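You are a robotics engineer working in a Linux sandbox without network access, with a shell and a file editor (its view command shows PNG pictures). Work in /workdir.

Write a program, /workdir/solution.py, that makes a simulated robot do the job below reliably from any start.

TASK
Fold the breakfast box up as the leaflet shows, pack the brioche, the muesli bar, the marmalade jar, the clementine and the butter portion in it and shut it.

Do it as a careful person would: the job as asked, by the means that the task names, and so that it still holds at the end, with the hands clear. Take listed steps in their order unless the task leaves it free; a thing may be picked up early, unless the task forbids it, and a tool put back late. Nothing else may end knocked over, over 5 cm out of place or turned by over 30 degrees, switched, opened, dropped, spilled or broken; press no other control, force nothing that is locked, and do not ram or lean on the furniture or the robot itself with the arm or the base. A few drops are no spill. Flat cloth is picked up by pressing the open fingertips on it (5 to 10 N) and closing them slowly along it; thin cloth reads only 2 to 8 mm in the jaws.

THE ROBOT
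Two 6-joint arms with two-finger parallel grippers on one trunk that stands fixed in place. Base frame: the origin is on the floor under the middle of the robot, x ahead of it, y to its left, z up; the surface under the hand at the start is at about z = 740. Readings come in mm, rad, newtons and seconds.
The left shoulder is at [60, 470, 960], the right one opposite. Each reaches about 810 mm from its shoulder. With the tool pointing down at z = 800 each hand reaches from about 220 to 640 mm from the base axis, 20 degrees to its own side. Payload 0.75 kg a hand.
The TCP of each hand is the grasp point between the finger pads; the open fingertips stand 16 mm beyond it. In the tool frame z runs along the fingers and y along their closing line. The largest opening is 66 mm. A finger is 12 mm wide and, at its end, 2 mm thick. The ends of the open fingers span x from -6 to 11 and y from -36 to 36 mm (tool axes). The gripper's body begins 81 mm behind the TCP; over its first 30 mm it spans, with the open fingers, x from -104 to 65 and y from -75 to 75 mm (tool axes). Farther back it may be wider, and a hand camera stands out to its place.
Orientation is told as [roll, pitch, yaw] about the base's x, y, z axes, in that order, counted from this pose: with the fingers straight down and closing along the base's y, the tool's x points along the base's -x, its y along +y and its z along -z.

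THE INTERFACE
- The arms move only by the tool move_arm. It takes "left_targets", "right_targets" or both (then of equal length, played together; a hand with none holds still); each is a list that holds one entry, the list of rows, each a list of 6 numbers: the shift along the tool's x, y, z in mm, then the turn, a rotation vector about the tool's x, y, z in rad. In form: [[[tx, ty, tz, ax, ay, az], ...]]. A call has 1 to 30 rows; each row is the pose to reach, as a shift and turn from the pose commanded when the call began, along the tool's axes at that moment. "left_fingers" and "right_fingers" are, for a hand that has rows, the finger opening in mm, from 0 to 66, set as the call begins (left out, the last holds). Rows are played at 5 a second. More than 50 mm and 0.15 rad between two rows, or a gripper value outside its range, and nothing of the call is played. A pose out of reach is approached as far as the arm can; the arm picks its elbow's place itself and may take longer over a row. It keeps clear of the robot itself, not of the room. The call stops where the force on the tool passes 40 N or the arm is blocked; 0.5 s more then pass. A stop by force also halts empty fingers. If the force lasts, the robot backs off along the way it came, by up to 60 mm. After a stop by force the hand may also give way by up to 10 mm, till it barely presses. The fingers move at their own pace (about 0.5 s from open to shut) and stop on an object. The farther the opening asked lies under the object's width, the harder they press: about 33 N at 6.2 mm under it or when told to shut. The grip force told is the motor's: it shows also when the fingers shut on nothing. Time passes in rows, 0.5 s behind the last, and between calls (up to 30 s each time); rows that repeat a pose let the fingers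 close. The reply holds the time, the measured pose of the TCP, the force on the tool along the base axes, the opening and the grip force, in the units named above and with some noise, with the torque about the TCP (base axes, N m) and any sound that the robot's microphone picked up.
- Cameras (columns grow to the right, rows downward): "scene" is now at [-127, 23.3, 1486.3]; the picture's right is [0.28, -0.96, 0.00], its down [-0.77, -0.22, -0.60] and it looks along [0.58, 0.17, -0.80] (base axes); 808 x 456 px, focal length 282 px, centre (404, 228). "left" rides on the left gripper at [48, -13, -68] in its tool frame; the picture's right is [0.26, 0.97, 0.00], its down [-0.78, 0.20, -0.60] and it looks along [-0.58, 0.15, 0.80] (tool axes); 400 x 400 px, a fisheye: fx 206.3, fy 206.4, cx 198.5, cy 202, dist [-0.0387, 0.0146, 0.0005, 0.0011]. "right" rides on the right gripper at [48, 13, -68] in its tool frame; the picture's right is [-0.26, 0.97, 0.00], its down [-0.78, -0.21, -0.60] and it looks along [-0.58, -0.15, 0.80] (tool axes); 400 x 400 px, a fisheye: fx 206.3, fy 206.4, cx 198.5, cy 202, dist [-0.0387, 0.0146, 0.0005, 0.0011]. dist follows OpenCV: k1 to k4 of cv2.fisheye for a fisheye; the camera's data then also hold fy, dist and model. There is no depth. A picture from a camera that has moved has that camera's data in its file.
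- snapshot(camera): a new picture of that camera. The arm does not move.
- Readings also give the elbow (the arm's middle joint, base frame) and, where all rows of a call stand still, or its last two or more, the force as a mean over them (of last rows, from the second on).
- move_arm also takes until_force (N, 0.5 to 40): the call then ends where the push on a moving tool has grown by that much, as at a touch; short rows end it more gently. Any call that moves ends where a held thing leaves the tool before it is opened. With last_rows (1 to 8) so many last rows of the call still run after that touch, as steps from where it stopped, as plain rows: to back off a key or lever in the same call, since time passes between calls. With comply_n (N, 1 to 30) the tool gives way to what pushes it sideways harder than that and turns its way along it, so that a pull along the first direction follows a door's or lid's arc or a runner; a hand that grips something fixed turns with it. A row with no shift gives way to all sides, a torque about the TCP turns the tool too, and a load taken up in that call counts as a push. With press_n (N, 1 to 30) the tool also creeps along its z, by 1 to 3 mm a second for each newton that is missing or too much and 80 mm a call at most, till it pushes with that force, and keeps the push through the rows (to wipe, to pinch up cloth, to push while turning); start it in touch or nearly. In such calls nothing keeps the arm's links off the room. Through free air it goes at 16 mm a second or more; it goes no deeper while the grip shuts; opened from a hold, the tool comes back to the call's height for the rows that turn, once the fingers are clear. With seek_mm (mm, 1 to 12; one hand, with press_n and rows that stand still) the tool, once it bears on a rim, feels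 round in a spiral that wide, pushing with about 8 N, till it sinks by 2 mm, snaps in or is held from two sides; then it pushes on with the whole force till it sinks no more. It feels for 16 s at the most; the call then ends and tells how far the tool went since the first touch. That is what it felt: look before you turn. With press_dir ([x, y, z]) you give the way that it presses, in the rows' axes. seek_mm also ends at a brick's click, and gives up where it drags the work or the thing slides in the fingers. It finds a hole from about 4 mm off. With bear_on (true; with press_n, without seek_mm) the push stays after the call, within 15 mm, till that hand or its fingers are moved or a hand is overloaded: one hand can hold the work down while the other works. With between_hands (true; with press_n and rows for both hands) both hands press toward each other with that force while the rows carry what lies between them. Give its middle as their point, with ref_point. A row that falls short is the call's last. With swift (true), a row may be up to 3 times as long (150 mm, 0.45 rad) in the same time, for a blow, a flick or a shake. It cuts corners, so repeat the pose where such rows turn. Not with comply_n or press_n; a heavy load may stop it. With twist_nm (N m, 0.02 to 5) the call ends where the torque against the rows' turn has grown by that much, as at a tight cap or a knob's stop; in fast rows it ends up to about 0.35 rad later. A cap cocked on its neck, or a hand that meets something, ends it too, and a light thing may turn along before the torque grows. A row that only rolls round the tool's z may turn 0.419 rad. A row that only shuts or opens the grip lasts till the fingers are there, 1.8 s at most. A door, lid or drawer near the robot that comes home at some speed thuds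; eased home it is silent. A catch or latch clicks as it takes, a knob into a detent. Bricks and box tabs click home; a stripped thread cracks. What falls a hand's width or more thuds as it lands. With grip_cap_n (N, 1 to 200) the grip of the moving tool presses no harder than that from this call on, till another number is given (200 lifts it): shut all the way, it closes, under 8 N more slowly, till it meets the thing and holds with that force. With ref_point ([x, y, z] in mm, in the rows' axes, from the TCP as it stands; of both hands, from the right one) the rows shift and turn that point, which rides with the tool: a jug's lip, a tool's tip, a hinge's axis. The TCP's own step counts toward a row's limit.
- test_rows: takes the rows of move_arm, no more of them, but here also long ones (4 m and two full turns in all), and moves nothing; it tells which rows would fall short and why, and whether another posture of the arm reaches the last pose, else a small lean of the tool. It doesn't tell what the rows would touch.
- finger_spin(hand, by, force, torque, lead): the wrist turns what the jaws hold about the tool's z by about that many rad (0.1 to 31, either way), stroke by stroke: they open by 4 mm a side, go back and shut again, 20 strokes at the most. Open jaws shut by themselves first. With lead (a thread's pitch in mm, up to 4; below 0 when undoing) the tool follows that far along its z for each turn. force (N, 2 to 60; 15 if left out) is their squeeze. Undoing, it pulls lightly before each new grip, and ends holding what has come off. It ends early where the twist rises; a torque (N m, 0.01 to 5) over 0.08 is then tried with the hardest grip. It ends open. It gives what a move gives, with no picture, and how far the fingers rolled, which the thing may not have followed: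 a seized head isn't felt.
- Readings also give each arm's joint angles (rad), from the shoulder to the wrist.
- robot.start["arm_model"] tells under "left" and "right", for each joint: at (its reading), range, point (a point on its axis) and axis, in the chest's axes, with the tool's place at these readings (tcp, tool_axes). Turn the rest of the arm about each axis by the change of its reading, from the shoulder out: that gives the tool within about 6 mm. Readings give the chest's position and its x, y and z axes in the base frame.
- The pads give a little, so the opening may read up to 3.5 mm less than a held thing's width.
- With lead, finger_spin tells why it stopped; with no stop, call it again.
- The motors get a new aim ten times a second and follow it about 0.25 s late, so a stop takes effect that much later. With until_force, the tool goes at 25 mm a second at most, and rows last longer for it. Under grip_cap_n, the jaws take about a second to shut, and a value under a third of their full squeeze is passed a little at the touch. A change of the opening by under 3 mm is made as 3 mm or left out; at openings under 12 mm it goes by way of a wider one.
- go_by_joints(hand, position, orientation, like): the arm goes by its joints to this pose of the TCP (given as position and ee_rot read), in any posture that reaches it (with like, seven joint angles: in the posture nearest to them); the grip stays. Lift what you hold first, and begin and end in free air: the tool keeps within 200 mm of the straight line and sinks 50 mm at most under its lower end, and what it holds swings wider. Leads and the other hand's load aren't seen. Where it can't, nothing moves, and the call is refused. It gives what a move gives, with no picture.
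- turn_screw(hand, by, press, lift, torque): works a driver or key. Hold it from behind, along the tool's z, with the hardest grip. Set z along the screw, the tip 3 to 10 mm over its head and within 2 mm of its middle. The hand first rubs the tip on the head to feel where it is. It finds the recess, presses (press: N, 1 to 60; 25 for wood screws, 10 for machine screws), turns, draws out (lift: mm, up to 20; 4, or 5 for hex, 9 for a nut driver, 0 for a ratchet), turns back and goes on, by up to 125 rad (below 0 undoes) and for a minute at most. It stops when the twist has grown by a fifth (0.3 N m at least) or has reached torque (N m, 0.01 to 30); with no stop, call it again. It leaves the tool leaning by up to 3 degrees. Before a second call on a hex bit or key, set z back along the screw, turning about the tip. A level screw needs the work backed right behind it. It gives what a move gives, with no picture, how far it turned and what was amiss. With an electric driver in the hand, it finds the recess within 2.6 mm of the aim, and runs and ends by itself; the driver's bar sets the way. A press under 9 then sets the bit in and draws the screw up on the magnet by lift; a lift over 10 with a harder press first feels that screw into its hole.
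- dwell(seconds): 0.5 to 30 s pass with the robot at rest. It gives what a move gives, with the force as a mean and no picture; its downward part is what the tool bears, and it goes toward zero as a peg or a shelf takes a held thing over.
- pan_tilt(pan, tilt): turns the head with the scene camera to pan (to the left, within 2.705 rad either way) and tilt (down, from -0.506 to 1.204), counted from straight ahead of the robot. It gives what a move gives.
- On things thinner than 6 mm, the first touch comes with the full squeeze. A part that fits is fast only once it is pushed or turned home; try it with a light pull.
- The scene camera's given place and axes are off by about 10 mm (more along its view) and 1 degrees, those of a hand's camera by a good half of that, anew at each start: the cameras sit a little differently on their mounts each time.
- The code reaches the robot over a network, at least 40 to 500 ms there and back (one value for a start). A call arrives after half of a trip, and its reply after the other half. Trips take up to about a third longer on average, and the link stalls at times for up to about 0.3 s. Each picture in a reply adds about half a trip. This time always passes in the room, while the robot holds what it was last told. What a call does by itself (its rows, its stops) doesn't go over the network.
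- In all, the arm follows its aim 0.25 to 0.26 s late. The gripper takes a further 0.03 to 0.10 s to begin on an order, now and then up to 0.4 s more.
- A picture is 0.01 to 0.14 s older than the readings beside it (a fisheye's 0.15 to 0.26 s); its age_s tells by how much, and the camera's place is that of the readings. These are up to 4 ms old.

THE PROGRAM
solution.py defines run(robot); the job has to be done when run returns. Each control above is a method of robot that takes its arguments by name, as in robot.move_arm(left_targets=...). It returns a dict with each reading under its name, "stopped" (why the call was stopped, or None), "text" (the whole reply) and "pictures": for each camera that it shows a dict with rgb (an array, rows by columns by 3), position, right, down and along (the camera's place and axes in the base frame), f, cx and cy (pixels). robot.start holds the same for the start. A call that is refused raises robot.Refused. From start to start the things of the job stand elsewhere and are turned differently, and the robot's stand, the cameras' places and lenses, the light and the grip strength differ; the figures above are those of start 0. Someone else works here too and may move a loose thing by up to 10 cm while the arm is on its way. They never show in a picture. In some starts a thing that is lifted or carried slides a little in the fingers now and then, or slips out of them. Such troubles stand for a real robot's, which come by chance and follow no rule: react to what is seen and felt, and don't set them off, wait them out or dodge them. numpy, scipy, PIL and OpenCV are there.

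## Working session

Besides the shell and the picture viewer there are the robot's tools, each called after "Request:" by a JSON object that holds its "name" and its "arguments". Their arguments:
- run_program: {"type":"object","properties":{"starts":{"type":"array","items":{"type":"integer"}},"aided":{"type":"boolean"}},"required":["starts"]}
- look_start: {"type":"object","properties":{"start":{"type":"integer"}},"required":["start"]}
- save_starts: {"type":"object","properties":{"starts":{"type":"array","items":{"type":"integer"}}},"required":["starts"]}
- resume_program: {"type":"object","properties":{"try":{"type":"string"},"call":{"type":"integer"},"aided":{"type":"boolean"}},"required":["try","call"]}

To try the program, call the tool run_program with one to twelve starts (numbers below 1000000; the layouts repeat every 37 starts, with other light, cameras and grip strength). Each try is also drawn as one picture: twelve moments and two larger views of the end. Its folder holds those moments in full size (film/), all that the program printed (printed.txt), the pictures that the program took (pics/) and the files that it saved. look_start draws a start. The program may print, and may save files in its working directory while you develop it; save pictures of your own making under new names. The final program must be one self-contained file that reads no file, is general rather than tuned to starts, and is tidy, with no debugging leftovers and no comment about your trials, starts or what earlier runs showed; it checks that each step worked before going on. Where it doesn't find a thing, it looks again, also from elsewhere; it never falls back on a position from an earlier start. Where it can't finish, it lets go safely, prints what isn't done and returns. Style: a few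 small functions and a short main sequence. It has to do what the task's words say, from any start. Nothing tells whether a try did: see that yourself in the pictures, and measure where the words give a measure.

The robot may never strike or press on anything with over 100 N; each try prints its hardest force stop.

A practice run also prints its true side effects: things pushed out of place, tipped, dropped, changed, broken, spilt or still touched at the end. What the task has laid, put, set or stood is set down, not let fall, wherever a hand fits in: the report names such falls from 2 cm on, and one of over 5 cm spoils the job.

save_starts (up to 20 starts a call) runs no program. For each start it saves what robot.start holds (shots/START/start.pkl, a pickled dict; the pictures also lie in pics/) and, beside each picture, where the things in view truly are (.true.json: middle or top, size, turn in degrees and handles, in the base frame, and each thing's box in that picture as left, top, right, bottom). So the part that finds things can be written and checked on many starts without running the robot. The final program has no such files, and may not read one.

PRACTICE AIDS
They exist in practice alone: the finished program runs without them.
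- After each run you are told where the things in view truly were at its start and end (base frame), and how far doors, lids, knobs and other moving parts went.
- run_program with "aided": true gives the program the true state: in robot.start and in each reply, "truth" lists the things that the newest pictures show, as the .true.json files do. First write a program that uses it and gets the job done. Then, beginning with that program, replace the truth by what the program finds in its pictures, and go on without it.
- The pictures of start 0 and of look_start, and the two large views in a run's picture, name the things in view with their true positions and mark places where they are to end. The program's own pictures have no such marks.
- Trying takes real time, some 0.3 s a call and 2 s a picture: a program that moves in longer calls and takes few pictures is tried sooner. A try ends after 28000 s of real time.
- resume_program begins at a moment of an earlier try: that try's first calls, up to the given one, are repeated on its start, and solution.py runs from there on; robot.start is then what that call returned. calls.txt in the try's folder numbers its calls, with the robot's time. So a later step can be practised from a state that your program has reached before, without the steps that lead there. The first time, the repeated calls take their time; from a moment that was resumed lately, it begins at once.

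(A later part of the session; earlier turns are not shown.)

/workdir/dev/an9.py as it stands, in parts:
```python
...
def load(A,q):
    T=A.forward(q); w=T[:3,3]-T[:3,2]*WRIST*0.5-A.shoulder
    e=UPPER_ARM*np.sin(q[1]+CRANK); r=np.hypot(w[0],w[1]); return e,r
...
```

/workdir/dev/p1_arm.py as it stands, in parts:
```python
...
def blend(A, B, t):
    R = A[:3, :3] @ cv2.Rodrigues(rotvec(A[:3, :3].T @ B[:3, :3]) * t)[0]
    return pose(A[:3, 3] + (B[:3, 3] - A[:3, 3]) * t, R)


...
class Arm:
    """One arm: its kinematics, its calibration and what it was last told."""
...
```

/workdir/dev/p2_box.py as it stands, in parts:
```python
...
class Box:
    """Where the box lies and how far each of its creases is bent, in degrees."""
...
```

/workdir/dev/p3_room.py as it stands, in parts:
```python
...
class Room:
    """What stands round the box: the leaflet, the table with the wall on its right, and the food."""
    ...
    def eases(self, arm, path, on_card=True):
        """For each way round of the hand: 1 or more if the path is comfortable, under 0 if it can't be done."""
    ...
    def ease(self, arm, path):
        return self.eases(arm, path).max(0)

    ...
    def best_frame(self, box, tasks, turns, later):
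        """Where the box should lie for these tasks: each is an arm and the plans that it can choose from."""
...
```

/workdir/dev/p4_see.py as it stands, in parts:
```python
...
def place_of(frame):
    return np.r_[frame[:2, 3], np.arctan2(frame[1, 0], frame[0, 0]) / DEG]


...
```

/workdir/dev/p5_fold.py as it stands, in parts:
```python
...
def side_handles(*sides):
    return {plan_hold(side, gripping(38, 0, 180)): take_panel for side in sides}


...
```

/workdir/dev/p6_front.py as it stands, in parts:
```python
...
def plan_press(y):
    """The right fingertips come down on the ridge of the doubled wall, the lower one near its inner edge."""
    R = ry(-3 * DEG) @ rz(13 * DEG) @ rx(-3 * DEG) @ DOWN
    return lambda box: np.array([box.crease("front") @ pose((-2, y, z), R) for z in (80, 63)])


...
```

Request:
{"name": "run_program", "arguments": {"starts": [83,84,89,64,86,56,57,58,59,60], "aided": true}}

```text
start 83: the program ran to its end; ended at 1640 s after 684 calls; force stops 0; side effects: none; picture: runs/127_start83/film.png
truly, at the start (base frame, mm): breakfast box middle [331.0, -234.0, 741.0], turned 150.0 degrees; brioche middle [566.0, -22.0, 757.0], turned -65.0 degrees; breakfast box inside top [330.0, -235.0, 743.0], turned 150.0 degrees; muesli bar middle [305.0, 159.0, 749.0], turned -2.0 degrees; marmalade jar middle [427.0, 38.0, 760.0], turned -179.0 degrees; clementine middle [290.0, 43.0, 759.0], turned 46.0 degrees; butter portion middle [413.0, 117.0, 748.0], turned 142.0 degrees; breakfast box left side middle [444.0, -298.0, 741.0], turned to 0.0 degrees (shut 90.0, open 0.0); breakfast box front wall middle [393.0, -124.0, 741.0], turned to -0.0 degrees (shut 90.0, open 0.0); breakfast box left front ear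 middle [505.0, -191.0, 741.0], turned to -0.0 degrees (shut 90.0, open 0.0); breakfast box inner wall middle [424.0, -68.0, 741.0], turned to -0.0 degrees (shut 90.0, open 0.0); breakfast box back wall middle [269.0, -343.0, 741.0], turned to -0.0 degrees (shut 90.0, open 0.0); breakfast box wall top middle [409.0, -96.0, 741.0], turned to -0.0 degrees (shut 90.0, open 0.0); breakfast box left back ear middle [384.0, -405.0, 741.0], turned to 0.0 degrees (shut 90.0, open 0.0); breakfast box right side middle [217.0, -169.0, 741.0], turned to 0.0 degrees (shut 90.0, open 0.0); breakfast box right front ear middle [278.0, -63.0, 741.0], turned to -0.0 degrees (shut 90.0, open 0.0)
truly, at the end (base frame, mm): breakfast box middle [364.0, -140.0, 741.0], turned 180.0 degrees; brioche middle [347.0, -201.0, 760.0], turned -180.0 degrees; breakfast box inside top [364.0, -142.0, 743.0], turned 180.0 degrees; muesli bar middle [358.0, -140.0, 752.0], turned -1.0 degrees; marmalade jar middle [406.0, -95.0, 763.0], turned 64.0 degrees; clementine middle [324.0, -89.0, 762.0], turned 45.0 degrees; butter portion middle [432.0, -181.0, 751.0], turned 90.0 degrees; leaflet middle [646.0, -325.0, 873.0], turned -93.0 degrees; name card middle [305.0, 517.0, 766.0], turned -89.0 degrees; hopper lid middle [421.0, 535.0, 756.0], turned -89.0 degrees; breakfast box left back ear middle [436.0, -233.0, 771.0], turned to 89.9 degrees (shut 90.0, open 0.0); breakfast box back wall middle [364.0, -236.0, 771.0], turned to 90.4 degrees (shut 90.0, open 0.0); name card middle [257.0, 516.0, 766.0], turned -89.0 degrees; card holder middle [281.0, 516.0, 748.0], turned -89.0 degrees; cereal hopper middle [434.0, 669.0, 789.0], turned -89.0 degrees; breakfast box right back ear middle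 [292.0, -233.0, 771.0], turned to 89.9 degrees (shut 90.0, open 0.0)
truly, parts that move: breakfast box left side turns from 90 (shut) to 0 (open) degrees: 0 at the start, -0.1 to 147.4 on the way, 89.7 at the end; breakfast box front wall turns from 90 (shut) to 0 (open) degrees: -0 at the start, -3.1 to 90.7 on the way, 89.5 at the end; breakfast box left front ear turns from 90 (shut) to 0 (open) degrees: -0 at the start, -26.3 to 148.5 on the way, 89.6 at the end; breakfast box inner wall turns from 90 (shut) to 0 (open) degrees: -0 at the start, -0.4 to 111.6 on the way, 95.5 at the end; breakfast box back wall turns from 90 (shut) to 0 (open) degrees: -0 at the start, -2 to 90.4 on the way, 90.4 at the end; breakfast box wall top turns from 90 (shut) to 0 (open) degrees: -0 at the start, -0.5 to 94.8 on the way, 83.7 at the end; breakfast box left back ear turns from 90 (shut) to 0 (open) degrees: 0 at the start, -27.8 to 149.6 on the way, 89.9 at the end; breakfast box right side turns from 90 (shut) to 0 (open) degrees: 0 at the start, 0 to 146.7 on the way, 89.7 at the end

start 84: the program ran to its end; ended at 1019 s after 465 calls; force stops 0; side effects: none; picture: runs/127_start84/film.png
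truly, at the start (base frame, mm): breakfast box middle [264.0, -195.0, 741.0], turned 165.0 degrees; brioche middle [520.0, 138.0, 757.0], turned -144.0 degrees; breakfast box inside top [263.0, -197.0, 743.0], turned 165.0 degrees; muesli bar middle [335.0, 146.0, 749.0], turned 98.0 degrees; marmalade jar middle [547.0, -38.0, 760.0], turned 106.0 degrees; clementine middle [412.0, 190.0, 759.0], turned 159.0 degrees; butter portion middle [246.0, 106.0, 748.0], turned 155.0 degrees; breakfast box front wall middle [297.0, -74.0, 741.0], turned to -0.0 degrees (shut 90.0, open 0.0); breakfast box left side middle [390.0, -230.0, 741.0], turned to 0.0 degrees (shut 90.0, open 0.0); breakfast box wall top middle [305.0, -43.0, 741.0], turned to -0.0 degrees (shut 90.0, open 0.0); breakfast box left front ear middle [422.0, -111.0, 741.0], turned to -0.0 degrees (shut 90.0, open 0.0); breakfast box inner wall middle [314.0, -12.0, 741.0], turned to -0.0 degrees (shut 90.0, open 0.0); breakfast box right side middle [137.0, -161.0, 741.0], turned to 0.0 degrees (shut 90.0, open 0.0); breakfast box right front ear middle [170.0, -43.0, 741.0], turned to -0.0 degrees (shut 90.0, open 0.0); breakfast box back wall middle [230.0, -317.0, 741.0], turned to -0.0 degrees (shut 90.0, open 0.0); breakfast box left back ear middle [357.0, -348.0, 741.0], turned to 0.0 degrees (shut 90.0, open 0.0)
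truly, at the end (base frame, mm): breakfast box middle [351.0, -161.0, 742.0], turned 179.0 degrees; brioche middle [520.0, 138.0, 757.0], turned -144.0 degrees; breakfast box inside top [351.0, -163.0, 743.0], turned 179.0 degrees; muesli bar middle [513.0, 281.0, 749.0], turned -2.0 degrees; marmalade jar middle [373.0, 281.0, 760.0], turned 76.0 degrees; clementine middle [412.0, 190.0, 759.0], turned 159.0 degrees; butter portion middle [314.0, 302.0, 748.0], turned -179.0 degrees; leaflet middle [629.0, -341.0, 873.0], turned -85.0 degrees; breakfast box left lid wing middle [468.0, -413.0, 742.0], turned to 1.2 degrees (shut 90.0, open 0.0); breakfast box left back ear middle [426.0, -258.0, 774.0], turned to 85.3 degrees (shut 90.0, open 0.0); breakfast box lid middle [348.0, -408.0, 741.0], turned to 0.0 degrees (shut 90.0, open 0.0); name card middle [326.0, 567.0, 766.0], turned -92.0 degrees; breakfast box lid flap middle [346.0, -524.0, 742.0], turned to 1.1 degrees (shut 90.0, open 0.0); breakfast box back wall middle [350.0, -287.0, 742.0], turned to -0.0 degrees (shut 90.0, open 0.0); hopper lid middle [442.0, 581.0, 756.0], turned -92.0 degrees; breakfast box right back ear middle [274.0, -257.0, 774.0], turned to 83.0 degrees (shut 90.0, open 0.0)
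truly, parts that move: breakfast box front wall turns from 90 (shut) to 0 (open) degrees: -0 at the start, -2.1 to 91 on the way, 37.1 at the end; breakfast box left side turns from 90 (shut) to 0 (open) degrees: 0 at the start, -0.1 to 144.8 on the way, 83.6 at the end; breakfast box wall top turns from 90 (shut) to 0 (open) degrees: -0 at the start, -1.8 to 50 on the way, 25.6 at the end; breakfast box left front ear turns from 90 (shut) to 0 (open) degrees: -0 at the start, -19.5 to 144.7 on the way, 83.8 at the end; breakfast box inner wall turns from 90 (shut) to 0 (open) degrees: -0 at the start, -1.6 to 59 on the way, 35.3 at the end; breakfast box right side turns from 90 (shut) to 0 (open) degrees: 0 at the start, -0.1 to 145.3 on the way, 83.4 at the end; breakfast box right front ear turns from 90 (shut) to 0 (open) degrees: -0 at the start, -22.2 to 150.2 on the way, 78.4 at the end; breakfast box back wall turns from 90 (shut) to 0 (open) degrees: -0 at the start, -1.9 to 2.8 on the way, -0 at the end

start 89: the program ran to its end; ended at 1627 s after 674 calls; force stops 1, the hardest at 40 N; side effects: none; picture: runs/127_start89/film.png
truly, at the start (base frame, mm): breakfast box middle [354.0, -222.0, 741.0], turned 152.0 degrees; brioche middle [377.0, 75.0, 757.0], turned -137.0 degrees; breakfast box inside top [353.0, -223.0, 743.0], turned 152.0 degrees; muesli bar middle [452.0, 243.0, 749.0], turned -176.0 degrees; marmalade jar middle [551.0, 125.0, 760.0], turned 99.0 degrees; clementine middle [481.0, 157.0, 759.0], turned 93.0 degrees; butter portion middle [280.0, 189.0, 748.0], turned 55.0 degrees; breakfast box right side middle [239.0, -160.0, 741.0], turned to 0.0 degrees (shut 90.0, open 0.0); breakfast box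 right front ear middle [297.0, -52.0, 741.0], turned to -0.0 degrees (shut 90.0, open 0.0); breakfast box front wall middle [413.0, -111.0, 741.0], turned to -0.0 degrees (shut 90.0, open 0.0); breakfast box wall top middle [429.0, -83.0, 741.0], turned to -0.0 degrees (shut 90.0, open 0.0); breakfast box inner wall middle [444.0, -55.0, 741.0], turned to -0.0 degrees (shut 90.0, open 0.0); breakfast box right back ear middle [180.0, -268.0, 741.0], turned to 0.0 degrees (shut 90.0, open 0.0); breakfast box back wall middle [294.0, -333.0, 741.0], turned to -0.0 degrees (shut 90.0, open 0.0); breakfast box left side middle [469.0, -284.0, 741.0], turned to 0.0 degrees (shut 90.0, open 0.0); breakfast box left front ear middle [527.0, -176.0, 741.0], turned to -0.0 degrees (shut 90.0, open 0.0)
truly, at the end (base frame, mm): brioche middle [370.0, -222.0, 760.0], turned 1.0 degrees; breakfast box inside top [393.0, -167.0, 743.0], turned -179.0 degrees; breakfast box back wall middle [395.0, -263.0, 771.0], turned to 87.8 degrees (shut 90.0, open 0.0); breakfast box left back ear middle [467.0, -258.0, 771.0], turned to 89.5 degrees (shut 90.0, open 0.0); breakfast box right back ear middle [323.0, -260.0, 771.0], turned to 89.5 degrees (shut 90.0, open 0.0); breakfast box lid middle [394.0, -173.0, 800.0], turned to 91.7 degrees (shut 90.0, open 0.0); name card middle [302.0, 574.0, 766.0], turned -86.0 degrees; hopper lid middle [416.0, 600.0, 756.0], turned -86.0 degrees; name card middle [254.0, 571.0, 766.0], turned -86.0 degrees; breakfast box left lid wing middle [491.0, -167.0, 777.0], turned to 88.3 degrees (shut 90.0, open 0.0); card holder middle [278.0, 572.0, 748.0], turned -86.0 degrees; breakfast box left side middle [495.0, -164.0, 771.0], turned to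 89.7 degrees (shut 90.0, open 0.0); breakfast box right lid wing middle [297.0, -171.0, 777.0], turned to 90.6 degrees (shut 90.0, open 0.0); breakfast box right side middle [292.0, -167.0, 771.0], turned to 89.7 degrees (shut 90.0, open 0.0); leaflet middle [681.0, -174.0, 873.0], turned -81.0 degrees; cereal hopper middle [421.0, 734.0, 789.0], turned -86.0 degrees
truly, parts that move: breakfast box right side turns from 90 (shut) to 0 (open) degrees: 0 at the start, 0 to 146.6 on the way, 89.7 at the end; breakfast box right front ear turns from 90 (shut) to 0 (open) degrees: -0 at the start, -25.7 to 148.2 on the way, 89.6 at the end; breakfast box front wall turns from 90 (shut) to 0 (open) degrees: -0 at the start, -3.2 to 90.6 on the way, 89.5 at the end; breakfast box wall top turns from 90 (shut) to 0 (open) degrees: -0 at the start, -0.9 to 94.3 on the way, 84.7 at the end; breakfast box inner wall turns from 90 (shut) to 0 (open) degrees: -0 at the start, -0.7 to 112.8 on the way, 94.6 at the end; breakfast box right back ear turns from 90 (shut) to 0 (open) degrees: 0 at the start, -24.7 to 149.4 on the way, 89.5 at the end; breakfast box back wall turns from 90 (shut) to 0 (open) degrees: -0 at the start, -1.6 to 89.8 on the way, 87.8 at the end; breakfast box left side turns from 90 (shut) to 0 (open) degrees: 0 at the start, 0 to 146.5 on the way, 89.7 at the end

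start 64: the program ran to its end; ended at 1911 s after 689 calls; force stops 2, the hardest at 40 N; side effects: none; picture: runs/127_start64/film.png
truly, at the start (base frame, mm): breakfast box middle [444.0, -135.0, 741.0], turned 151.0 degrees; brioche middle [430.0, 244.0, 757.0], turned 165.0 degrees; breakfast box inside top [444.0, -136.0, 743.0], turned 151.0 degrees; muesli bar middle [661.0, 137.0, 749.0], turned 161.0 degrees; marmalade jar middle [343.0, 110.0, 760.0], turned 3.0 degrees; clementine middle [560.0, 228.0, 759.0], turned 159.0 degrees; butter portion middle [452.0, 152.0, 748.0], turned -124.0 degrees; breakfast box right front ear middle [390.0, 36.0, 741.0], turned to -0.0 degrees (shut 90.0, open 0.0); breakfast box right side middle [330.0, -71.0, 741.0], turned to 0.0 degrees (shut 90.0, open 0.0); breakfast box right back ear middle [271.0, -178.0, 741.0], turned to 0.0 degrees (shut 90.0, open 0.0); breakfast box inner wall middle [537.0, 31.0, 741.0], turned to -0.0 degrees (shut 90.0, open 0.0); breakfast box wall top middle [522.0, 3.0, 741.0], turned to -0.0 degrees (shut 90.0, open 0.0); breakfast box back wall middle [383.0, -245.0, 741.0], turned to -0.0 degrees (shut 90.0, open 0.0); breakfast box front wall middle [506.0, -25.0, 741.0], turned to -0.0 degrees (shut 90.0, open 0.0); breakfast box right lid wing middle [218.0, -294.0, 741.0], turned to 0.0 degrees (shut 90.0, open 0.0); breakfast box lid middle [324.0, -350.0, 741.0], turned to 0.0 degrees (shut 90.0, open 0.0)
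truly, at the end (base frame, mm): brioche middle [425.0, -226.0, 760.0], turned -173.0 degrees; breakfast box inside top [438.0, -169.0, 743.0], turned -173.0 degrees; breakfast box back wall middle [450.0, -264.0, 771.0], turned to 87.8 degrees (shut 90.0, open 0.0); breakfast box right back ear middle [378.0, -269.0, 771.0], turned to 89.5 degrees (shut 90.0, open 0.0); breakfast box left back ear middle [521.0, -251.0, 771.0], turned to 89.5 degrees (shut 90.0, open 0.0); breakfast box lid middle [439.0, -174.0, 799.0], turned to 92.5 degrees (shut 90.0, open 0.0); name card middle [416.0, 626.0, 766.0], turned -88.0 degrees; name card middle [368.0, 624.0, 766.0], turned -88.0 degrees; breakfast box right lid wing middle [342.0, -182.0, 776.0], turned to 88.7 degrees (shut 90.0, open 0.0); card holder middle [392.0, 625.0, 748.0], turned -88.0 degrees; breakfast box right side middle [337.0, -179.0, 771.0], turned to 89.7 degrees (shut 90.0, open 0.0); breakfast box left lid wing middle [535.0, -159.0, 776.0], turned to 88.8 degrees (shut 90.0, open 0.0); hopper lid middle [531.0, 648.0, 756.0], turned -88.0 degrees; breakfast box left side middle [539.0, -155.0, 771.0], turned to 89.7 degrees (shut 90.0, open 0.0); breakfast box wall top middle [427.0, -74.0, 800.0], turned to 81.6 degrees (shut 90.0, open 0.0)
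truly, parts that move: breakfast box right front ear turns from 90 (shut) to 0 (open) degrees: -0 at the start, -24.9 to 149.6 on the way, 89.6 at the end; breakfast box right side turns from 90 (shut) to 0 (open) degrees: 0 at the start, -1 to 146.4 on the way, 89.7 at the end; breakfast box right back ear turns from 90 (shut) to 0 (open) degrees: 0 at the start, -24.1 to 150.3 on the way, 89.5 at the end; breakfast box inner wall turns from 90 (shut) to 0 (open) degrees: -0 at the start, -0.5 to 121.9 on the way, 97.6 at the end; breakfast box wall top turns from 90 (shut) to 0 (open) degrees: -0 at the start, -0.7 to 94.1 on the way, 81.6 at the end; breakfast box back wall turns from 90 (shut) to 0 (open) degrees: -0 at the start, -1.2 to 88.3 on the way, 87.8 at the end; breakfast box front wall turns from 90 (shut) to 0 (open) degrees: -0 at the start, -2.2 to 91.5 on the way, 89.6 at the end; breakfast box right lid wing turns from 90 (shut) to 0 (open) degrees: 0 at the start, 0 to 149.9 on the way, 88.7 at the end

start 86: the program ran to its end; ended at 1746 s after 685 calls; force stops 1, the hardest at 40 N; side effects: none; picture: runs/127_start86/film.png
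truly, at the start (base frame, mm): breakfast box middle [323.0, -70.0, 741.0], turned -174.0 degrees; brioche middle [386.0, 334.0, 757.0], turned -118.0 degrees; breakfast box inside top [323.0, -72.0, 743.0], turned -174.0 degrees; muesli bar middle [596.0, 299.0, 749.0], turned 87.0 degrees; marmalade jar middle [608.0, 126.0, 760.0], turned 90.0 degrees; clementine middle [518.0, 130.0, 759.0], turned 10.0 degrees; butter portion middle [489.0, 202.0, 748.0], turned 21.0 degrees; breakfast box left side middle [453.0, -56.0, 741.0], turned to 0.0 degrees (shut 90.0, open 0.0); breakfast box front wall middle [309.0, 55.0, 741.0], turned to -0.0 degrees (shut 90.0, open 0.0); breakfast box back wall middle [337.0, -195.0, 741.0], turned to -0.0 degrees (shut 90.0, open 0.0); breakfast box wall top middle [305.0, 87.0, 741.0], turned to -0.0 degrees (shut 90.0, open 0.0); breakfast box right side middle [193.0, -85.0, 741.0], turned to 0.0 degrees (shut 90.0, open 0.0); breakfast box left front ear middle [439.0, 66.0, 741.0], turned to -0.0 degrees (shut 90.0, open 0.0); breakfast box left back ear middle [466.0, -178.0, 741.0], turned to 0.0 degrees (shut 90.0, open 0.0); breakfast box inner wall middle [302.0, 119.0, 741.0], turned to -0.0 degrees (shut 90.0, open 0.0); breakfast box right front ear middle [180.0, 37.0, 741.0], turned to -0.0 degrees (shut 90.0, open 0.0)
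truly, at the end (base frame, mm): breakfast box left back ear middle [455.0, -209.0, 771.0], turned to 89.5 degrees (shut 90.0, open 0.0); breakfast box back wall middle [384.0, -195.0, 771.0], turned to 87.7 degrees (shut 90.0, open 0.0); breakfast box right back ear middle [315.0, -173.0, 771.0], turned to 89.5 degrees (shut 90.0, open 0.0); breakfast box lid middle [407.0, -108.0, 801.0], turned to 91.1 degrees (shut 90.0, open 0.0); breakfast box left lid wing middle [502.0, -128.0, 778.0], turned to 88.7 degrees (shut 90.0, open 0.0); name card middle [346.0, 697.0, 766.0], turned -89.0 degrees; breakfast box left side middle [507.0, -126.0, 771.0], turned to 89.5 degrees (shut 90.0, open 0.0); name card middle [298.0, 696.0, 766.0], turned -89.0 degrees; card holder middle [322.0, 697.0, 748.0], turned -89.0 degrees
truly, parts that move: breakfast box left side turns from 90 (shut) to 0 (open) degrees: 0 at the start, -0.1 to 145.6 on the way, 89.5 at the end; breakfast box front wall turns from 90 (shut) to 0 (open) degrees: -0 at the start, -3.7 to 91 on the way, 89.6 at the end; breakfast box back wall turns from 90 (shut) to 0 (open) degrees: -0 at the start, -0.7 to 90.4 on the way, 87.7 at the end; breakfast box wall top turns from 90 (shut) to 0 (open) degrees: -0 at the start, -1.8 to 92.2 on the way, 77.9 at the end; breakfast box right side turns from 90 (shut) to 0 (open) degrees: 0 at the start, -0.1 to 146.5 on the way, 89.5 at the end; breakfast box left front ear turns from 90 (shut) to 0 (open) degrees: -0 at the start, -21.4 to 143.6 on the way, 89.6 at the end; breakfast box left back ear turns from 90 (shut) to 0 (open) degrees: 0 at the start, -23 to 149.2 on the way, 89.5 at the end; breakfast box inner wall turns from 90 (shut) to 0 (open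) degrees: -0 at the start, -1.6 to 122.2 on the way, 101.3 at the end

start 56: the program ran to its end; ended at 1661 s after 673 calls; force stops 0; side effects: none; picture: runs/127_start56/film.png
truly, at the start (base frame, mm): breakfast box middle [342.0, -70.0, 741.0], turned -169.0 degrees; brioche middle [490.0, 267.0, 757.0], turned 38.0 degrees; breakfast box inside top [343.0, -71.0, 743.0], turned -169.0 degrees; muesli bar middle [566.0, 85.0, 749.0], turned 7.0 degrees; marmalade jar middle [583.0, 169.0, 760.0], turned -109.0 degrees; clementine middle [623.0, 247.0, 759.0], turned -2.0 degrees; butter portion middle [439.0, 167.0, 748.0], turned 92.0 degrees; breakfast box back wall middle [367.0, -193.0, 741.0], turned to -0.0 degrees (shut 90.0, open 0.0); breakfast box left side middle [471.0, -44.0, 741.0], turned to 0.0 degrees (shut 90.0, open 0.0); breakfast box right side middle [214.0, -95.0, 741.0], turned to 0.0 degrees (shut 90.0, open 0.0); breakfast box front wall middle [318.0, 54.0, 741.0], turned to -0.0 degrees (shut 90.0, open 0.0); breakfast box wall top middle [311.0, 86.0, 741.0], turned to -0.0 degrees (shut 90.0, open 0.0); breakfast box left back ear middle [494.0, -164.0, 741.0], turned to 0.0 degrees (shut 90.0, open 0.0); breakfast box right back ear middle [238.0, -215.0, 741.0], turned to 0.0 degrees (shut 90.0, open 0.0); breakfast box left front ear middle [446.0, 76.0, 741.0], turned to -0.0 degrees (shut 90.0, open 0.0); breakfast box right front ear middle [190.0, 25.0, 741.0], turned to -0.0 degrees (shut 90.0, open 0.0)
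truly, at the end (base frame, mm): breakfast box inside top [393.0, -166.0, 743.0], turned -180.0 degrees; breakfast box back wall middle [393.0, -262.0, 771.0], turned to 87.8 degrees (shut 90.0, open 0.0); breakfast box left back ear middle [466.0, -257.0, 771.0], turned to 89.5 degrees (shut 90.0, open 0.0); breakfast box right back ear middle [321.0, -258.0, 771.0], turned to 89.5 degrees (shut 90.0, open 0.0); breakfast box lid middle [393.0, -171.0, 800.0], turned to 91.6 degrees (shut 90.0, open 0.0); name card middle [399.0, 613.0, 766.0], turned -90.0 degrees; name card middle [351.0, 613.0, 766.0], turned -90.0 degrees; leaflet middle [698.0, -297.0, 873.0], turned -87.0 degrees; card holder middle [375.0, 613.0, 748.0], turned -90.0 degrees; breakfast box left lid wing middle [490.0, -167.0, 777.0], turned to 89.5 degrees (shut 90.0, open 0.0); breakfast box left side middle [495.0, -164.0, 771.0], turned to 89.7 degrees (shut 90.0, open 0.0); hopper lid middle [515.0, 629.0, 756.0], turned -90.0 degrees; breakfast box right lid wing middle [296.0, -168.0, 777.0], turned to 90.7 degrees (shut 90.0, open 0.0); breakfast box right side middle [291.0, -165.0, 771.0], turned to 89.6 degrees (shut 90.0, open 0.0); breakfast box wall top middle [393.0, -71.0, 800.0], turned to 84.9 degrees (shut 90.0, open 0.0)
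truly, parts that move: breakfast box back wall turns from 90 (shut) to 0 (open) degrees: -0 at the start, -0.7 to 89.1 on the way, 87.8 at the end; breakfast box left side turns from 90 (shut) to 0 (open) degrees: 0 at the start, -0.4 to 145.6 on the way, 89.7 at the end; breakfast box right side turns from 90 (shut) to 0 (open) degrees: 0 at the start, -0.3 to 145.1 on the way, 89.6 at the end; breakfast box front wall turns from 90 (shut) to 0 (open) degrees: -0 at the start, -2.3 to 90.7 on the way, 89.5 at the end; breakfast box wall top turns from 90 (shut) to 0 (open) degrees: -0 at the start, -1.1 to 94 on the way, 84.9 at the end; breakfast box left back ear turns from 90 (shut) to 0 (open) degrees: 0 at the start, -23.2 to 149.4 on the way, 89.5 at the end; breakfast box right back ear turns from 90 (shut) to 0 (open) degrees: 0 at the start, -20.4 to 149.6 on the way, 89.5 at the end; breakfast box left front ear turns from 90 (shut) to 0 (open) degrees: -0 at the start, -21.6 to 147.7 on the way, 89.6 at the end

start 57: the program ran to its end; ended at 1856 s after 671 calls; force stops 0; side effects: none; picture: runs/127_start57/film.png
truly, at the start (base frame, mm): breakfast box middle [454.0, -276.0, 741.0], turned -160.0 degrees; brioche middle [324.0, 71.0, 757.0], turned -143.0 degrees; breakfast box inside top [455.0, -277.0, 743.0], turned -160.0 degrees; muesli bar middle [622.0, 163.0, 749.0], turned 132.0 degrees; marmalade jar middle [561.0, -19.0, 760.0], turned 44.0 degrees; clementine middle [443.0, 70.0, 759.0], turned 37.0 degrees; butter portion middle [349.0, 205.0, 748.0], turned 155.0 degrees; breakfast box right front ear middle [289.0, -206.0, 741.0], turned to -0.0 degrees (shut 90.0, open 0.0); breakfast box wall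 top middle [399.0, -128.0, 741.0], turned to -0.0 degrees (shut 90.0, open 0.0); breakfast box front wall middle [410.0, -158.0, 741.0], turned to -0.0 degrees (shut 90.0, open 0.0); breakfast box inner wall middle [388.0, -98.0, 741.0], turned to -0.0 degrees (shut 90.0, open 0.0); breakfast box right side middle [332.0, -321.0, 741.0], turned to 0.0 degrees (shut 90.0, open 0.0); breakfast box left front ear middle [534.0, -115.0, 741.0], turned to -0.0 degrees (shut 90.0, open 0.0); breakfast box right back ear middle [375.0, -436.0, 741.0], turned to 0.0 degrees (shut 90.0, open 0.0); breakfast box left side middle [577.0, -230.0, 741.0], turned to 0.0 degrees (shut 90.0, open 0.0); breakfast box back wall middle [498.0, -394.0, 741.0], turned to -0.0 degrees (shut 90.0, open 0.0)
truly, at the end (base frame, mm): breakfast box middle [454.0, -181.0, 741.0], turned -173.0 degrees; breakfast box inside top [454.0, -182.0, 743.0], turned -173.0 degrees; breakfast box right back ear middle [394.0, -282.0, 771.0], turned to 89.5 degrees (shut 90.0, open 0.0); breakfast box back wall middle [466.0, -278.0, 771.0], turned to 87.8 degrees (shut 90.0, open 0.0); name card middle [401.0, 562.0, 766.0], turned -85.0 degrees; name card middle [354.0, 558.0, 766.0], turned -85.0 degrees; breakfast box left back ear middle [537.0, -265.0, 771.0], turned to 89.5 degrees (shut 90.0, open 0.0); breakfast box lid middle [455.0, -188.0, 799.0], turned to 92.6 degrees (shut 90.0, open 0.0); card holder middle [377.0, 560.0, 748.0], turned -85.0 degrees; breakfast box right lid wing middle [358.0, -196.0, 776.0], turned to 89.9 degrees (shut 90.0, open 0.0); hopper lid middle [515.0, 590.0, 756.0], turned -85.0 degrees; breakfast box right side middle [353.0, -193.0, 771.0], turned to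 89.7 degrees (shut 90.0, open 0.0); breakfast box left lid wing middle [551.0, -173.0, 776.0], turned to 88.8 degrees (shut 90.0, open 0.0); breakfast box left side middle [555.0, -168.0, 771.0], turned to 89.6 degrees (shut 90.0, open 0.0); breakfast box wall top middle [443.0, -88.0, 800.0], turned to 82.6 degrees (shut 90.0, open 0.0); cereal hopper middle [518.0, 723.0, 789.0], turned -85.0 degrees
truly, parts that move: breakfast box right front ear turns from 90 (shut) to 0 (open) degrees: -0 at the start, -27 to 149.7 on the way, 89.6 at the end; breakfast box wall top turns from 90 (shut) to 0 (open) degrees: -0 at the start, -1 to 94.8 on the way, 82.6 at the end; breakfast box front wall turns from 90 (shut) to 0 (open) degrees: -0 at the start, -2.6 to 90.9 on the way, 89.6 at the end; breakfast box inner wall turns from 90 (shut) to 0 (open) degrees: -0 at the start, -0.8 to 119.3 on the way, 96.7 at the end; breakfast box right side turns from 90 (shut) to 0 (open) degrees: 0 at the start, 0 to 147.2 on the way, 89.7 at the end; breakfast box left front ear turns from 90 (shut) to 0 (open) degrees: -0 at the start, -21.9 to 149 on the way, 89.6 at the end; breakfast box right back ear turns from 90 (shut) to 0 (open) degrees: 0 at the start, -26.2 to 149.6 on the way, 89.5 at the end; breakfast box left side turns from 90 (shut) to 0 (open) degrees: 0 at the start, -0.6 to 145.7 on the way, 89.6 at the end

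start 58: the program ran to its end; ended at 1704 s after 699 calls; force stops 0; side effects: none; picture: runs/127_start58/film.png
truly, at the start (base frame, mm): breakfast box middle [407.0, -193.0, 741.0], turned 177.0 degrees; brioche middle [589.0, 276.0, 757.0], turned -18.0 degrees; breakfast box inside top [406.0, -194.0, 743.0], turned 177.0 degrees; muesli bar middle [377.0, 296.0, 749.0], turned -19.0 degrees; marmalade jar middle [437.0, 172.0, 760.0], turned -49.0 degrees; clementine middle [598.0, 182.0, 759.0], turned -172.0 degrees; butter portion middle [511.0, 112.0, 748.0], turned 169.0 degrees; breakfast box right front ear middle [282.0, -64.0, 741.0], turned to -0.0 degrees (shut 90.0, open 0.0); breakfast box right side middle [276.0, -187.0, 741.0], turned to 0.0 degrees (shut 90.0, open 0.0); breakfast box front wall middle [412.0, -67.0, 741.0], turned to -0.0 degrees (shut 90.0, open 0.0); breakfast box wall top middle [414.0, -35.0, 741.0], turned to -0.0 degrees (shut 90.0, open 0.0); breakfast box inner wall middle [415.0, -3.0, 741.0], turned to -0.0 degrees (shut 90.0, open 0.0); breakfast box right back ear middle [271.0, -309.0, 741.0], turned to 0.0 degrees (shut 90.0, open 0.0); breakfast box left front ear middle [543.0, -76.0, 741.0], turned to -0.0 degrees (shut 90.0, open 0.0); breakfast box back wall middle [401.0, -318.0, 741.0], turned to -0.0 degrees (shut 90.0, open 0.0); breakfast box left side middle [537.0, -198.0, 741.0], turned to 0.0 degrees (shut 90.0, open 0.0)
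truly, at the end (base frame, mm): breakfast box inside top [440.0, -174.0, 743.0], turned -174.0 degrees; breakfast box back wall middle [451.0, -269.0, 771.0], turned to 87.9 degrees (shut 90.0, open 0.0); breakfast box right back ear middle [378.0, -272.0, 771.0], turned to 89.5 degrees (shut 90.0, open 0.0); breakfast box left back ear middle [522.0, -257.0, 771.0], turned to 89.5 degrees (shut 90.0, open 0.0); breakfast box lid middle [441.0, -179.0, 797.0], turned to 93.4 degrees (shut 90.0, open 0.0); name card middle [428.0, 620.0, 766.0], turned -92.0 degrees; name card middle [380.0, 622.0, 766.0], turned -92.0 degrees; card holder middle [404.0, 621.0, 748.0], turned -92.0 degrees; breakfast box right lid wing middle [344.0, -186.0, 774.0], turned to 89.5 degrees (shut 90.0, open 0.0); breakfast box right side middle [339.0, -183.0, 771.0], turned to 89.6 degrees (shut 90.0, open 0.0); breakfast box left lid wing middle [537.0, -165.0, 774.0], turned to 89.6 degrees (shut 90.0, open 0.0); hopper lid middle [544.0, 632.0, 756.0], turned -92.0 degrees; breakfast box left side middle [541.0, -161.0, 771.0], turned to 89.6 degrees (shut 90.0, open 0.0); breakfast box wall top middle [430.0, -79.0, 800.0], turned to 80.7 degrees (shut 90.0, open 0.0)
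truly, parts that move: breakfast box right front ear turns from 90 (shut) to 0 (open) degrees: -0 at the start, -26.5 to 150 on the way, 89.6 at the end; breakfast box right side turns from 90 (shut) to 0 (open) degrees: 0 at the start, 0 to 146.8 on the way, 89.6 at the end; breakfast box front wall turns from 90 (shut) to 0 (open) degrees: -0 at the start, -1.8 to 91 on the way, 89.6 at the end; breakfast box wall top turns from 90 (shut) to 0 (open) degrees: -0 at the start, -0.4 to 93.7 on the way, 80.7 at the end; breakfast box inner wall turns from 90 (shut) to 0 (open) degrees: -0 at the start, -0.2 to 121.6 on the way, 98.5 at the end; breakfast box right back ear turns from 90 (shut) to 0 (open) degrees: 0 at the start, -25.1 to 149.9 on the way, 89.5 at the end; breakfast box left front ear turns from 90 (shut) to 0 (open) degrees: -0 at the start, -22.1 to 149.2 on the way, 89.6 at the end; breakfast box back wall turns from 90 (shut) to 0 (open) degrees: -0 at the start, -1.5 to 88.1 on the way, 87.9 at the end

start 59: the program ran to its end; ended at 1761 s after 634 calls; force stops 1, the hardest at 41 N; side effects: none; picture: runs/127_start59/film.png
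truly, at the start (base frame, mm): breakfast box middle [380.0, -331.0, 741.0], turned 166.0 degrees; brioche middle [354.0, 172.0, 757.0], turned -27.0 degrees; breakfast box inside top [380.0, -333.0, 743.0], turned 166.0 degrees; muesli bar middle [451.0, -13.0, 749.0], turned 54.0 degrees; marmalade jar middle [580.0, 3.0, 760.0], turned -98.0 degrees; clementine middle [472.0, 167.0, 759.0], turned -83.0 degrees; butter portion middle [221.0, 26.0, 748.0], turned -37.0 degrees; breakfast box front wall middle [411.0, -209.0, 741.0], turned to -0.0 degrees (shut 90.0, open 0.0); breakfast box wall top middle [419.0, -178.0, 741.0], turned to -0.0 degrees (shut 90.0, open 0.0); breakfast box right front ear middle [284.0, -180.0, 741.0], turned to -0.0 degrees (shut 90.0, open 0.0); breakfast box inner wall middle [427.0, -147.0, 741.0], turned to -0.0 degrees (shut 90.0, open 0.0); breakfast box right side middle [254.0, -299.0, 741.0], turned to 0.0 degrees (shut 90.0, open 0.0); breakfast box left front ear middle [537.0, -244.0, 741.0], turned to -0.0 degrees (shut 90.0, open 0.0); breakfast box left side middle [507.0, -363.0, 741.0], turned to 0.0 degrees (shut 90.0, open 0.0); breakfast box back wall middle [350.0, -453.0, 741.0], turned to -0.0 degrees (shut 90.0, open 0.0); breakfast box right back ear middle [224.0, -418.0, 741.0], turned to 0.0 degrees (shut 90.0, open 0.0)
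truly, at the end (base frame, mm): breakfast box inside top [420.0, -186.0, 743.0], turned -180.0 degrees; name card middle [349.0, 479.0, 766.0], turned -87.0 degrees; breakfast box back wall middle [421.0, -282.0, 771.0], turned to 87.9 degrees (shut 90.0, open 0.0); name card middle [301.0, 477.0, 766.0], turned -87.0 degrees; breakfast box left back ear middle [493.0, -278.0, 771.0], turned to 89.5 degrees (shut 90.0, open 0.0); hopper lid middle [464.0, 502.0, 756.0], turned -87.0 degrees; breakfast box right back ear middle [348.0, -278.0, 771.0], turned to 89.5 degrees (shut 90.0, open 0.0); card holder middle [325.0, 478.0, 748.0], turned -87.0 degrees; breakfast box lid middle [420.0, -192.0, 798.0], turned to 93.3 degrees (shut 90.0, open 0.0); cereal hopper middle [472.0, 636.0, 789.0], turned -87.0 degrees; cereal chute middle [361.0, 650.0, 782.0], turned -87.0 degrees; breakfast box left lid wing middle [518.0, -188.0, 775.0], turned to 88.2 degrees (shut 90.0, open 0.0); breakfast box right lid wing middle [323.0, -189.0, 775.0], turned to 90.2 degrees (shut 90.0, open 0.0); breakfast box left side middle [522.0, -184.0, 771.0], turned to 89.6 degrees (shut 90.0, open 0.0); breakfast box right side middle [319.0, -185.0, 771.0], turned to 89.6 degrees (shut 90.0, open 0.0); leaflet middle [731.0, -327.0, 873.0], turned -96.0 degrees
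truly, parts that move: breakfast box front wall turns from 90 (shut) to 0 (open) degrees: -0 at the start, -2.2 to 91.4 on the way, 89.6 at the end; breakfast box wall top turns from 90 (shut) to 0 (open) degrees: -0 at the start, -0.6 to 91.6 on the way, 79.6 at the end; breakfast box right front ear turns from 90 (shut) to 0 (open) degrees: -0 at the start, -27.8 to 149.9 on the way, 89.6 at the end; breakfast box inner wall turns from 90 (shut) to 0 (open) degrees: -0 at the start, -0.4 to 123.2 on the way, 99.6 at the end; breakfast box right side turns from 90 (shut) to 0 (open) degrees: 0 at the start, 0 to 147.9 on the way, 89.6 at the end; breakfast box left front ear turns from 90 (shut) to 0 (open) degrees: -0 at the start, -23 to 148.5 on the way, 89.6 at the end; breakfast box left side turns from 90 (shut) to 0 (open) degrees: 0 at the start, -0.1 to 146.1 on the way, 89.6 at the end; breakfast box back wall turns from 90 (shut) to 0 (open) degrees: -0 at the start, -0.8 to 87.9 on the way, 87.9 at the end

start 60: the program ran to its end; ended at 1667 s after 636 calls; force stops 0; side effects: none; picture: runs/127_start60/film.png
truly, at the start (base frame, mm): breakfast box middle [326.0, -124.0, 741.0], turned 170.0 degrees; brioche middle [585.0, 60.0, 757.0], turned -9.0 degrees; breakfast box inside top [326.0, -126.0, 743.0], turned 170.0 degrees; muesli bar middle [499.0, 195.0, 749.0], turned 29.0 degrees; marmalade jar middle [380.0, 283.0, 760.0], turned -49.0 degrees; clementine middle [608.0, 209.0, 759.0], turned 6.0 degrees; butter portion middle [249.0, 243.0, 748.0], turned 108.0 degrees; breakfast box front wall middle [348.0, 0.0, 741.0], turned to -0.0 degrees (shut 90.0, open 0.0); breakfast box left side middle [455.0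, -146.0, 741.0], turned to 0.0 degrees (shut 90.0, open 0.0); breakfast box wall top middle [353.0, 32.0, 741.0], turned to -0.0 degrees (shut 90.0, open 0.0); breakfast box right side middle [197.0, -101.0, 741.0], turned to 0.0 degrees (shut 90.0, open 0.0); breakfast box back wall middle [304.0, -248.0, 741.0], turned to -0.0 degrees (shut 90.0, open 0.0); breakfast box left front ear middle [476.0, -25.0, 741.0], turned to -0.0 degrees (shut 90.0, open 0.0); breakfast box inner wall middle [359.0, 63.0, 741.0], turned to -0.0 degrees (shut 90.0, open 0.0); breakfast box right front ear middle [218.0, 19.0, 741.0], turned to -0.0 degrees (shut 90.0, open 0.0); breakfast box left back ear middle [433.0, -267.0, 741.0], turned to 0.0 degrees (shut 90.0, open 0.0)
truly, at the end (base frame, mm): breakfast box inside top [361.0, -137.0, 743.0], turned -180.0 degrees; name card middle [437.0, 589.0, 766.0], turned -96.0 degrees; breakfast box left back ear middle [433.0, -229.0, 771.0], turned to 89.5 degrees (shut 90.0, open 0.0); name card middle [389.0, 594.0, 766.0], turned -96.0 degrees; breakfast box back wall middle [361.0, -233.0, 771.0], turned to 87.8 degrees (shut 90.0, open 0.0); card holder middle [413.0, 592.0, 748.0], turned -96.0 degrees; leaflet middle [674.0, -274.0, 873.0], turned -97.0 degrees; breakfast box right back ear middle [289.0, -229.0, 771.0], turned to 89.5 degrees (shut 90.0, open 0.0); breakfast box lid middle [361.0, -143.0, 800.0], turned to 92.1 degrees (shut 90.0, open 0.0); hopper lid middle [554.0, 594.0, 756.0], turned -96.0 degrees; breakfast box left lid wing middle [458.0, -139.0, 777.0], turned to 88.4 degrees (shut 90.0, open 0.0); breakfast box left side middle [462.0, -135.0, 771.0], turned to 89.7 degrees (shut 90.0, open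 0.0); breakfast box right lid wing middle [263.0, -139.0, 777.0], turned to 88.4 degrees (shut 90.0, open 0.0)
truly, parts that move: breakfast box front wall turns from 90 (shut) to 0 (open) degrees: -0 at the start, -2.4 to 91.1 on the way, 89.6 at the end; breakfast box left side turns from 90 (shut) to 0 (open) degrees: 0 at the start, -0.1 to 145.9 on the way, 89.7 at the end; breakfast box wall top turns from 90 (shut) to 0 (open) degrees: -0 at the start, -1 to 94.2 on the way, 81.8 at the end; breakfast box right side turns from 90 (shut) to 0 (open) degrees: 0 at the start, -0.2 to 146.5 on the way, 89.7 at the end; breakfast box back wall turns from 90 (shut) to 0 (open) degrees: -0 at the start, -2.1 to 90.4 on the way, 87.8 at the end; breakfast box left front ear turns from 90 (shut) to 0 (open) degrees: -0 at the start, -22.3 to 148.6 on the way, 89.6 at the end; breakfast box inner wall turns from 90 (shut) to 0 (open) degrees: -0 at the start, -0.8 to 121.8 on the way, 97.5 at the end; breakfast box right front ear turns from 90 (shut) to 0 (open) degrees: -0 at the start, -25.2 to 150.2 on the way, 89.6 at the end
```

```bash
cd /workdir; grep -H -E '!!|Trouble|ROCK' runs/127_*/log.txt | sed 's/runs.127_//; s/.log.txt//; s/hand out of reach, approached as far as the arm can/OOR/; s/(1 is at the shoulder)//' | cut -c1-120 | head -30; ./sec 127_start84 fold_front end 150 | head -60
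```

```text
start59:  !! stopped in row 3 (right hand): the force on the tool passed its limit at 41 N (the readings are from after 
start60:  !! stopped in row 6 (left hand): the held thing left the tool; the commanded pose is now the measured one
start64:  !! poor fit
start64:ROCKED e[ 2 -2 -2] F[ 0 -1 -5] o66 box[413, -259, 742] -15 t0 
start64:  !! stopped in row 4 (right hand): the force on the tool passed its limit at 40 N (the readings are from after 
start64:  !! stopped in row 4 (right hand): the force on the tool passed its limit at 40 N (the readings are from after 
start84:  !! right OOR: row 5 (row 5: the arm can't take that pose from this posture; short by 12.0 mm and 0.087 rad)
start84:Trouble: the fingers find no card
start84:Trouble: the fingers find no card
start84:Trouble: the fingers find no card
start86:  !! stopped in row 3 (right hand): the force on the tool passed its limit at 40 N (the readings are from after 
start89:  !! stopped in row 10 (right hand): the force on the tool passed its limit at 40 N (the readings are from after
start89:  !! right OOR: row 1 (row 1: the arm would meet the other arm; short by 6.0 mm and 0.017 rad)
== fold_front 325 t=787
frame [ 364. -204.   -0.] foot 1.5 [-0.4, -0.7, 2.7, 2.8, -0.2] 1s
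  look 331 box[359, -203] 0 nearBE=85 
0 out [18. 96.] in [18. 96.] o0 e [ 1. -0. -3.] F [-12.3  -4.7 -16. ] box [4. 0.] f76 t7 i6 fnan fFE87 n87 nFE88
62 out [21. 46.] in [-36.  69.] o62 e [ 2.  1. -4.] F [2.7 1.6 2.2] box [3. 3.] f91 t50 i33 fnan fFE97 n87 nFE98
50 out [ 7. 47.] in [-42.  56.] o50 e [-2.  0.  5.] F [ -1.1  -0.8 -10.9] box [3. 3.] f91 t47 i59 fnan fFE96 n87 nFE106
40 out [ 2. 63.] in [-38.  65.] o40 e [-7. -1. 29.] F [-0.3  0.2  3.4] box [3. 3.] f89 t40 i56 fnan fFE91 n87 nFE90
28 out [  4. 121.] in [-24. 122.] o28 e [-14. -14.  92.] F [3.  3.7 7.3] box [8. 8.] f51 t26 i36 fnan fFE84 n86 nFE87
full out [-17.  75.] in [-17.  75.] o0 e [-11.  -2.  51.] F [1.6 1.  2.2] box [9. 6.] f51 t26 i36 fnan fFE84 n86 nFE87
full out [-7. 50.] in [-7. 50.] o0 e [-14.   0.  26.] F [ -0.3  -1.  -11.3] box [8. 5.] f32 t26 i36 fnan fFE84 n87 nFE80
full out [-7. 50.] in [-7. 50.] o0 e [-14.   1.  26.] F [ -0.5  -1.1 -11.8] box [8. 5.] f31 t26 i36 fnan fFE84 n87 nFE80
full out [-7. 50.] in [-7. 50.] o0 e [-14.   1.  26.] F [ -0.6  -1.2 -11.2] box [8. 5.] f31 t26 i36 fnan fFE84 n87 nFE80
== raise_back 353 t=856
frame [ 354. -163.   -0.] foot 1.8 [3.1, 3.2] 1s
  look 359 box[351, -161] -1 inner=35 top=26 front=37 farFE=84 nearFE=78 far=84 nearBE=83  ERR [ 0.1 -2.6  0.3] {'front': (90, 37), 'near front ear': 
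no card e[ 0 -1 -3] F[0 0 2] o0 box[351, -161] -1 
  look 365 box[351, -161] -1  ERR [-0.3 -1.6  0.3] {'front': (90, 37), 'near front ear': (90, 78)}
  look 369 box[351, -161] -1  ERR [ 0.2 -2.3  0.3] {'front': (90, 37), 'near front ear': (90, 78)}
no card e[ 0 -1 -2] F[2 2 2] o0 box[351, -161] -1 
  look 375 box[351, -161] -1  ERR [-0.  -1.5  0.2] {'front': (90, 37), 'near front ear': (90, 78)}
  look 379 box[351, -161] -1  ERR [-0.2 -2.   0.2] {'front': (90, 37), 'near front ear': (90, 78)}
no card e[ 0  1 -3] F[1 2 2] o0 box[351, -161] -1 
  look 385 box[351, -161] -1  ERR [-0.  -2.5  0.3] {'front': (90, 37), 'near front ear': (90, 78)}
Trouble: the fingers find no card
frame [ 354. -163.   -0.] foot 1.7 [3.1, 3.2] 1s
  look 396 box[351, -161] -1  ERR [ 0.1 -2.   0.2] {'front': (90, 37), 'near front ear': (90, 78)}
no card e[ 0  0 -1] F[-1 -1  2] o0 box[351, -161] -1 
  look 402 box[351, -161] -1  ERR [ 0.1 -2.4  0.3] {'front': (90, 37), 'near front ear': (90, 78)}
  look 406 box[351, -161] -1  ERR [ 0.1 -2.1  0.3] {'front': (90, 37), 'near front ear': (90, 78)}
no card e[ 2  0 -1] F[2 2 1] o0 box[351, -161] -1 
  look 412 box[351, -161] -1  ERR [ 0.2 -1.8  0.3] {'front': (90, 37), 'near front ear': (90, 78)}
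  look 416 box[351, -161] -1  ERR [ 0.2 -1.8  0.3] {'front': (90, 37), 'near front ear': (90, 78)}
no card e[ 2  1 -1] F[1 1 1] o0 box[351, -161] -1 
  look 422 box[351, -161] -1  ERR [ 0.2 -2.7  0.3] {'front': (90, 37), 'near front ear': (90, 78)}
Trouble: the fingers find no card
frame [ 354. -163.   -0.] foot 1.7 [3.1, 3.2] 1s
  look 433 box[351, -161] -1  ERR [ 0.7 -2.7  0.3] {'front': (90, 37), 'near front ear': (90, 78)}
no card e[ 2  1 -1] F[-2  0  3] o0 box[351, -161] -1 
  look 439 box[351, -161] -1  ERR [ 0.4 -2.4  0.3] {'front': (90, 37), 'near front ear': (90, 78)}
  look 443 box[351, -161] -1  ERR [ 0.2 -1.8  0.2] {'front': (90, 37), 'near front ear': (90, 78)}
no card e[ 1  1 -2] F[0 1 2] o0 box[351, -161] -1 
  look 449 box[351, -161] -1  ERR [ 0.4 -3.2  0.3] {'front': (90, 37), 'near front ear': (90, 78)}
  look 453 box[351, -161] -1  ERR [ 0.7 -2.7  0.3] {'front': (90, 37), 'near front ear': (90, 78)}
no card e[1 2 0] F[0 2 2] o0 box[351, -161] -1 
  look 459 box[351, -161] -1  ERR [ 0.3 -2.1  0.2] {'front': (90, 37), 'near front ear': (90, 78)}
Trouble: the fingers find no card
Traceback (most recent call last):
AssertionError
```

```bash
cd /workdir; grep -h "^frame" runs/127_start84/log.txt | head -9; grep -H "^frame" runs/127_*/log.txt runs/122_*/log.txt | grep -v start84 | grep -E "\[-|, -[0-9]|foot -" | cut -c6-110 | head; python dev/rep.py <<'E'
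d = pickle.load(open('runs/127_start84/log.pkl', 'rb')); room = Room(*d['room']); m = d['marks']['fold_front']
for f in room.food: f.frame = m['food'][f.name][0]
s = pickle.load(open('shots/84/start.pkl', 'rb')); L, R = Arm('left', s), Arm('right', s); L.offsets, R.offsets = d['cal'][0][0], d['cal'][1][0]
box = Box(*m['box']); print(place_of(box.frame), place_of(room.leaflet))
tasks = [(L, plan_plough), (R, plan_steady), (R, plan_press(-75)), (R, plan_press(40))]; H = list(side_handles('far', 'near'))
g = room.best_frame(box, tasks + [(R, *H)], range(-42, 29, 7), {})
for t in np.linspace(0, 1, 5):
    b = Box(blend(box.frame, g, t), box.angles); print(place_of(b.frame), [round(float(room.ease(a, p(b))), 1) for a, p in tasks], [room.eases(R, p(b)) for p in H])
E
```

```text
frame [ 320. -100.  -15.] foot 0.6 [1.0, 2.1] 0s
frame [321. -97. -15.] foot 0.9 [0.9, 2.1] 0s
frame [322. -95. -15.] foot 0.8 [1.0, 1.6, 1.8] 1s
frame [ 365. -140.  -35.] foot 0.5 [-0.4, -0.3, -0.4, 0.9, 1.5] 1s
frame [ 364. -142.  -35.] foot 0.3 [-0.4, -0.2, -0.4, 0.9, 1.5] 1s
frame [ 380. -160.  -28.] foot 0.1 [-0.1, 0.7, -0.3] 1s
frame [ 377. -159.  -29.] foot 0.0 [-0.2, 0.9, -0.2] 1s
frame [ 365. -200.    0.] foot 1.5 [2.6, 0.9, -0.0, -0.0, -0.4, 0.1] 1s
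frame [ 364. -200.   -0.] foot 1.5 [2.7, 0.7, -0.1, -0.1, -0.6, 0.0] 1s
122_start55/log.txt:frame [ 395. -242.  -14.] foot 0.9 [0.7, 2.0, 2.5, -0.0, 0.8, 1.6] 1s
[ 363.6 -204.5   -0.2] [ 531.1 -350.    10.7]
[ 363.6 -204.5   -0.2] [-0.4, -0.7, 2.7, 2.8] [array([-0.7, -0.6]), array([-0.2, -0.2])]
[ 363.6 -204.5   -0.2] [-0.4, -0.7, 2.7, 2.8] [array([-0.7, -0.6]), array([-0.2, -0.2])]
[ 363.6 -204.5   -0.2] [-0.4, -0.7, 2.7, 2.8] [array([-0.7, -0.6]), array([-0.2, -0.2])]
[ 363.6 -204.5   -0.2] [-0.4, -0.7, 2.7, 2.8] [array([-0.7, -0.6]), array([-0.2, -0.2])]
[ 363.6 -204.5   -0.2] [-0.4, -0.7, 2.7, 2.8] [array([-0.7, -0.6]), array([-0.2, -0.2])]
```

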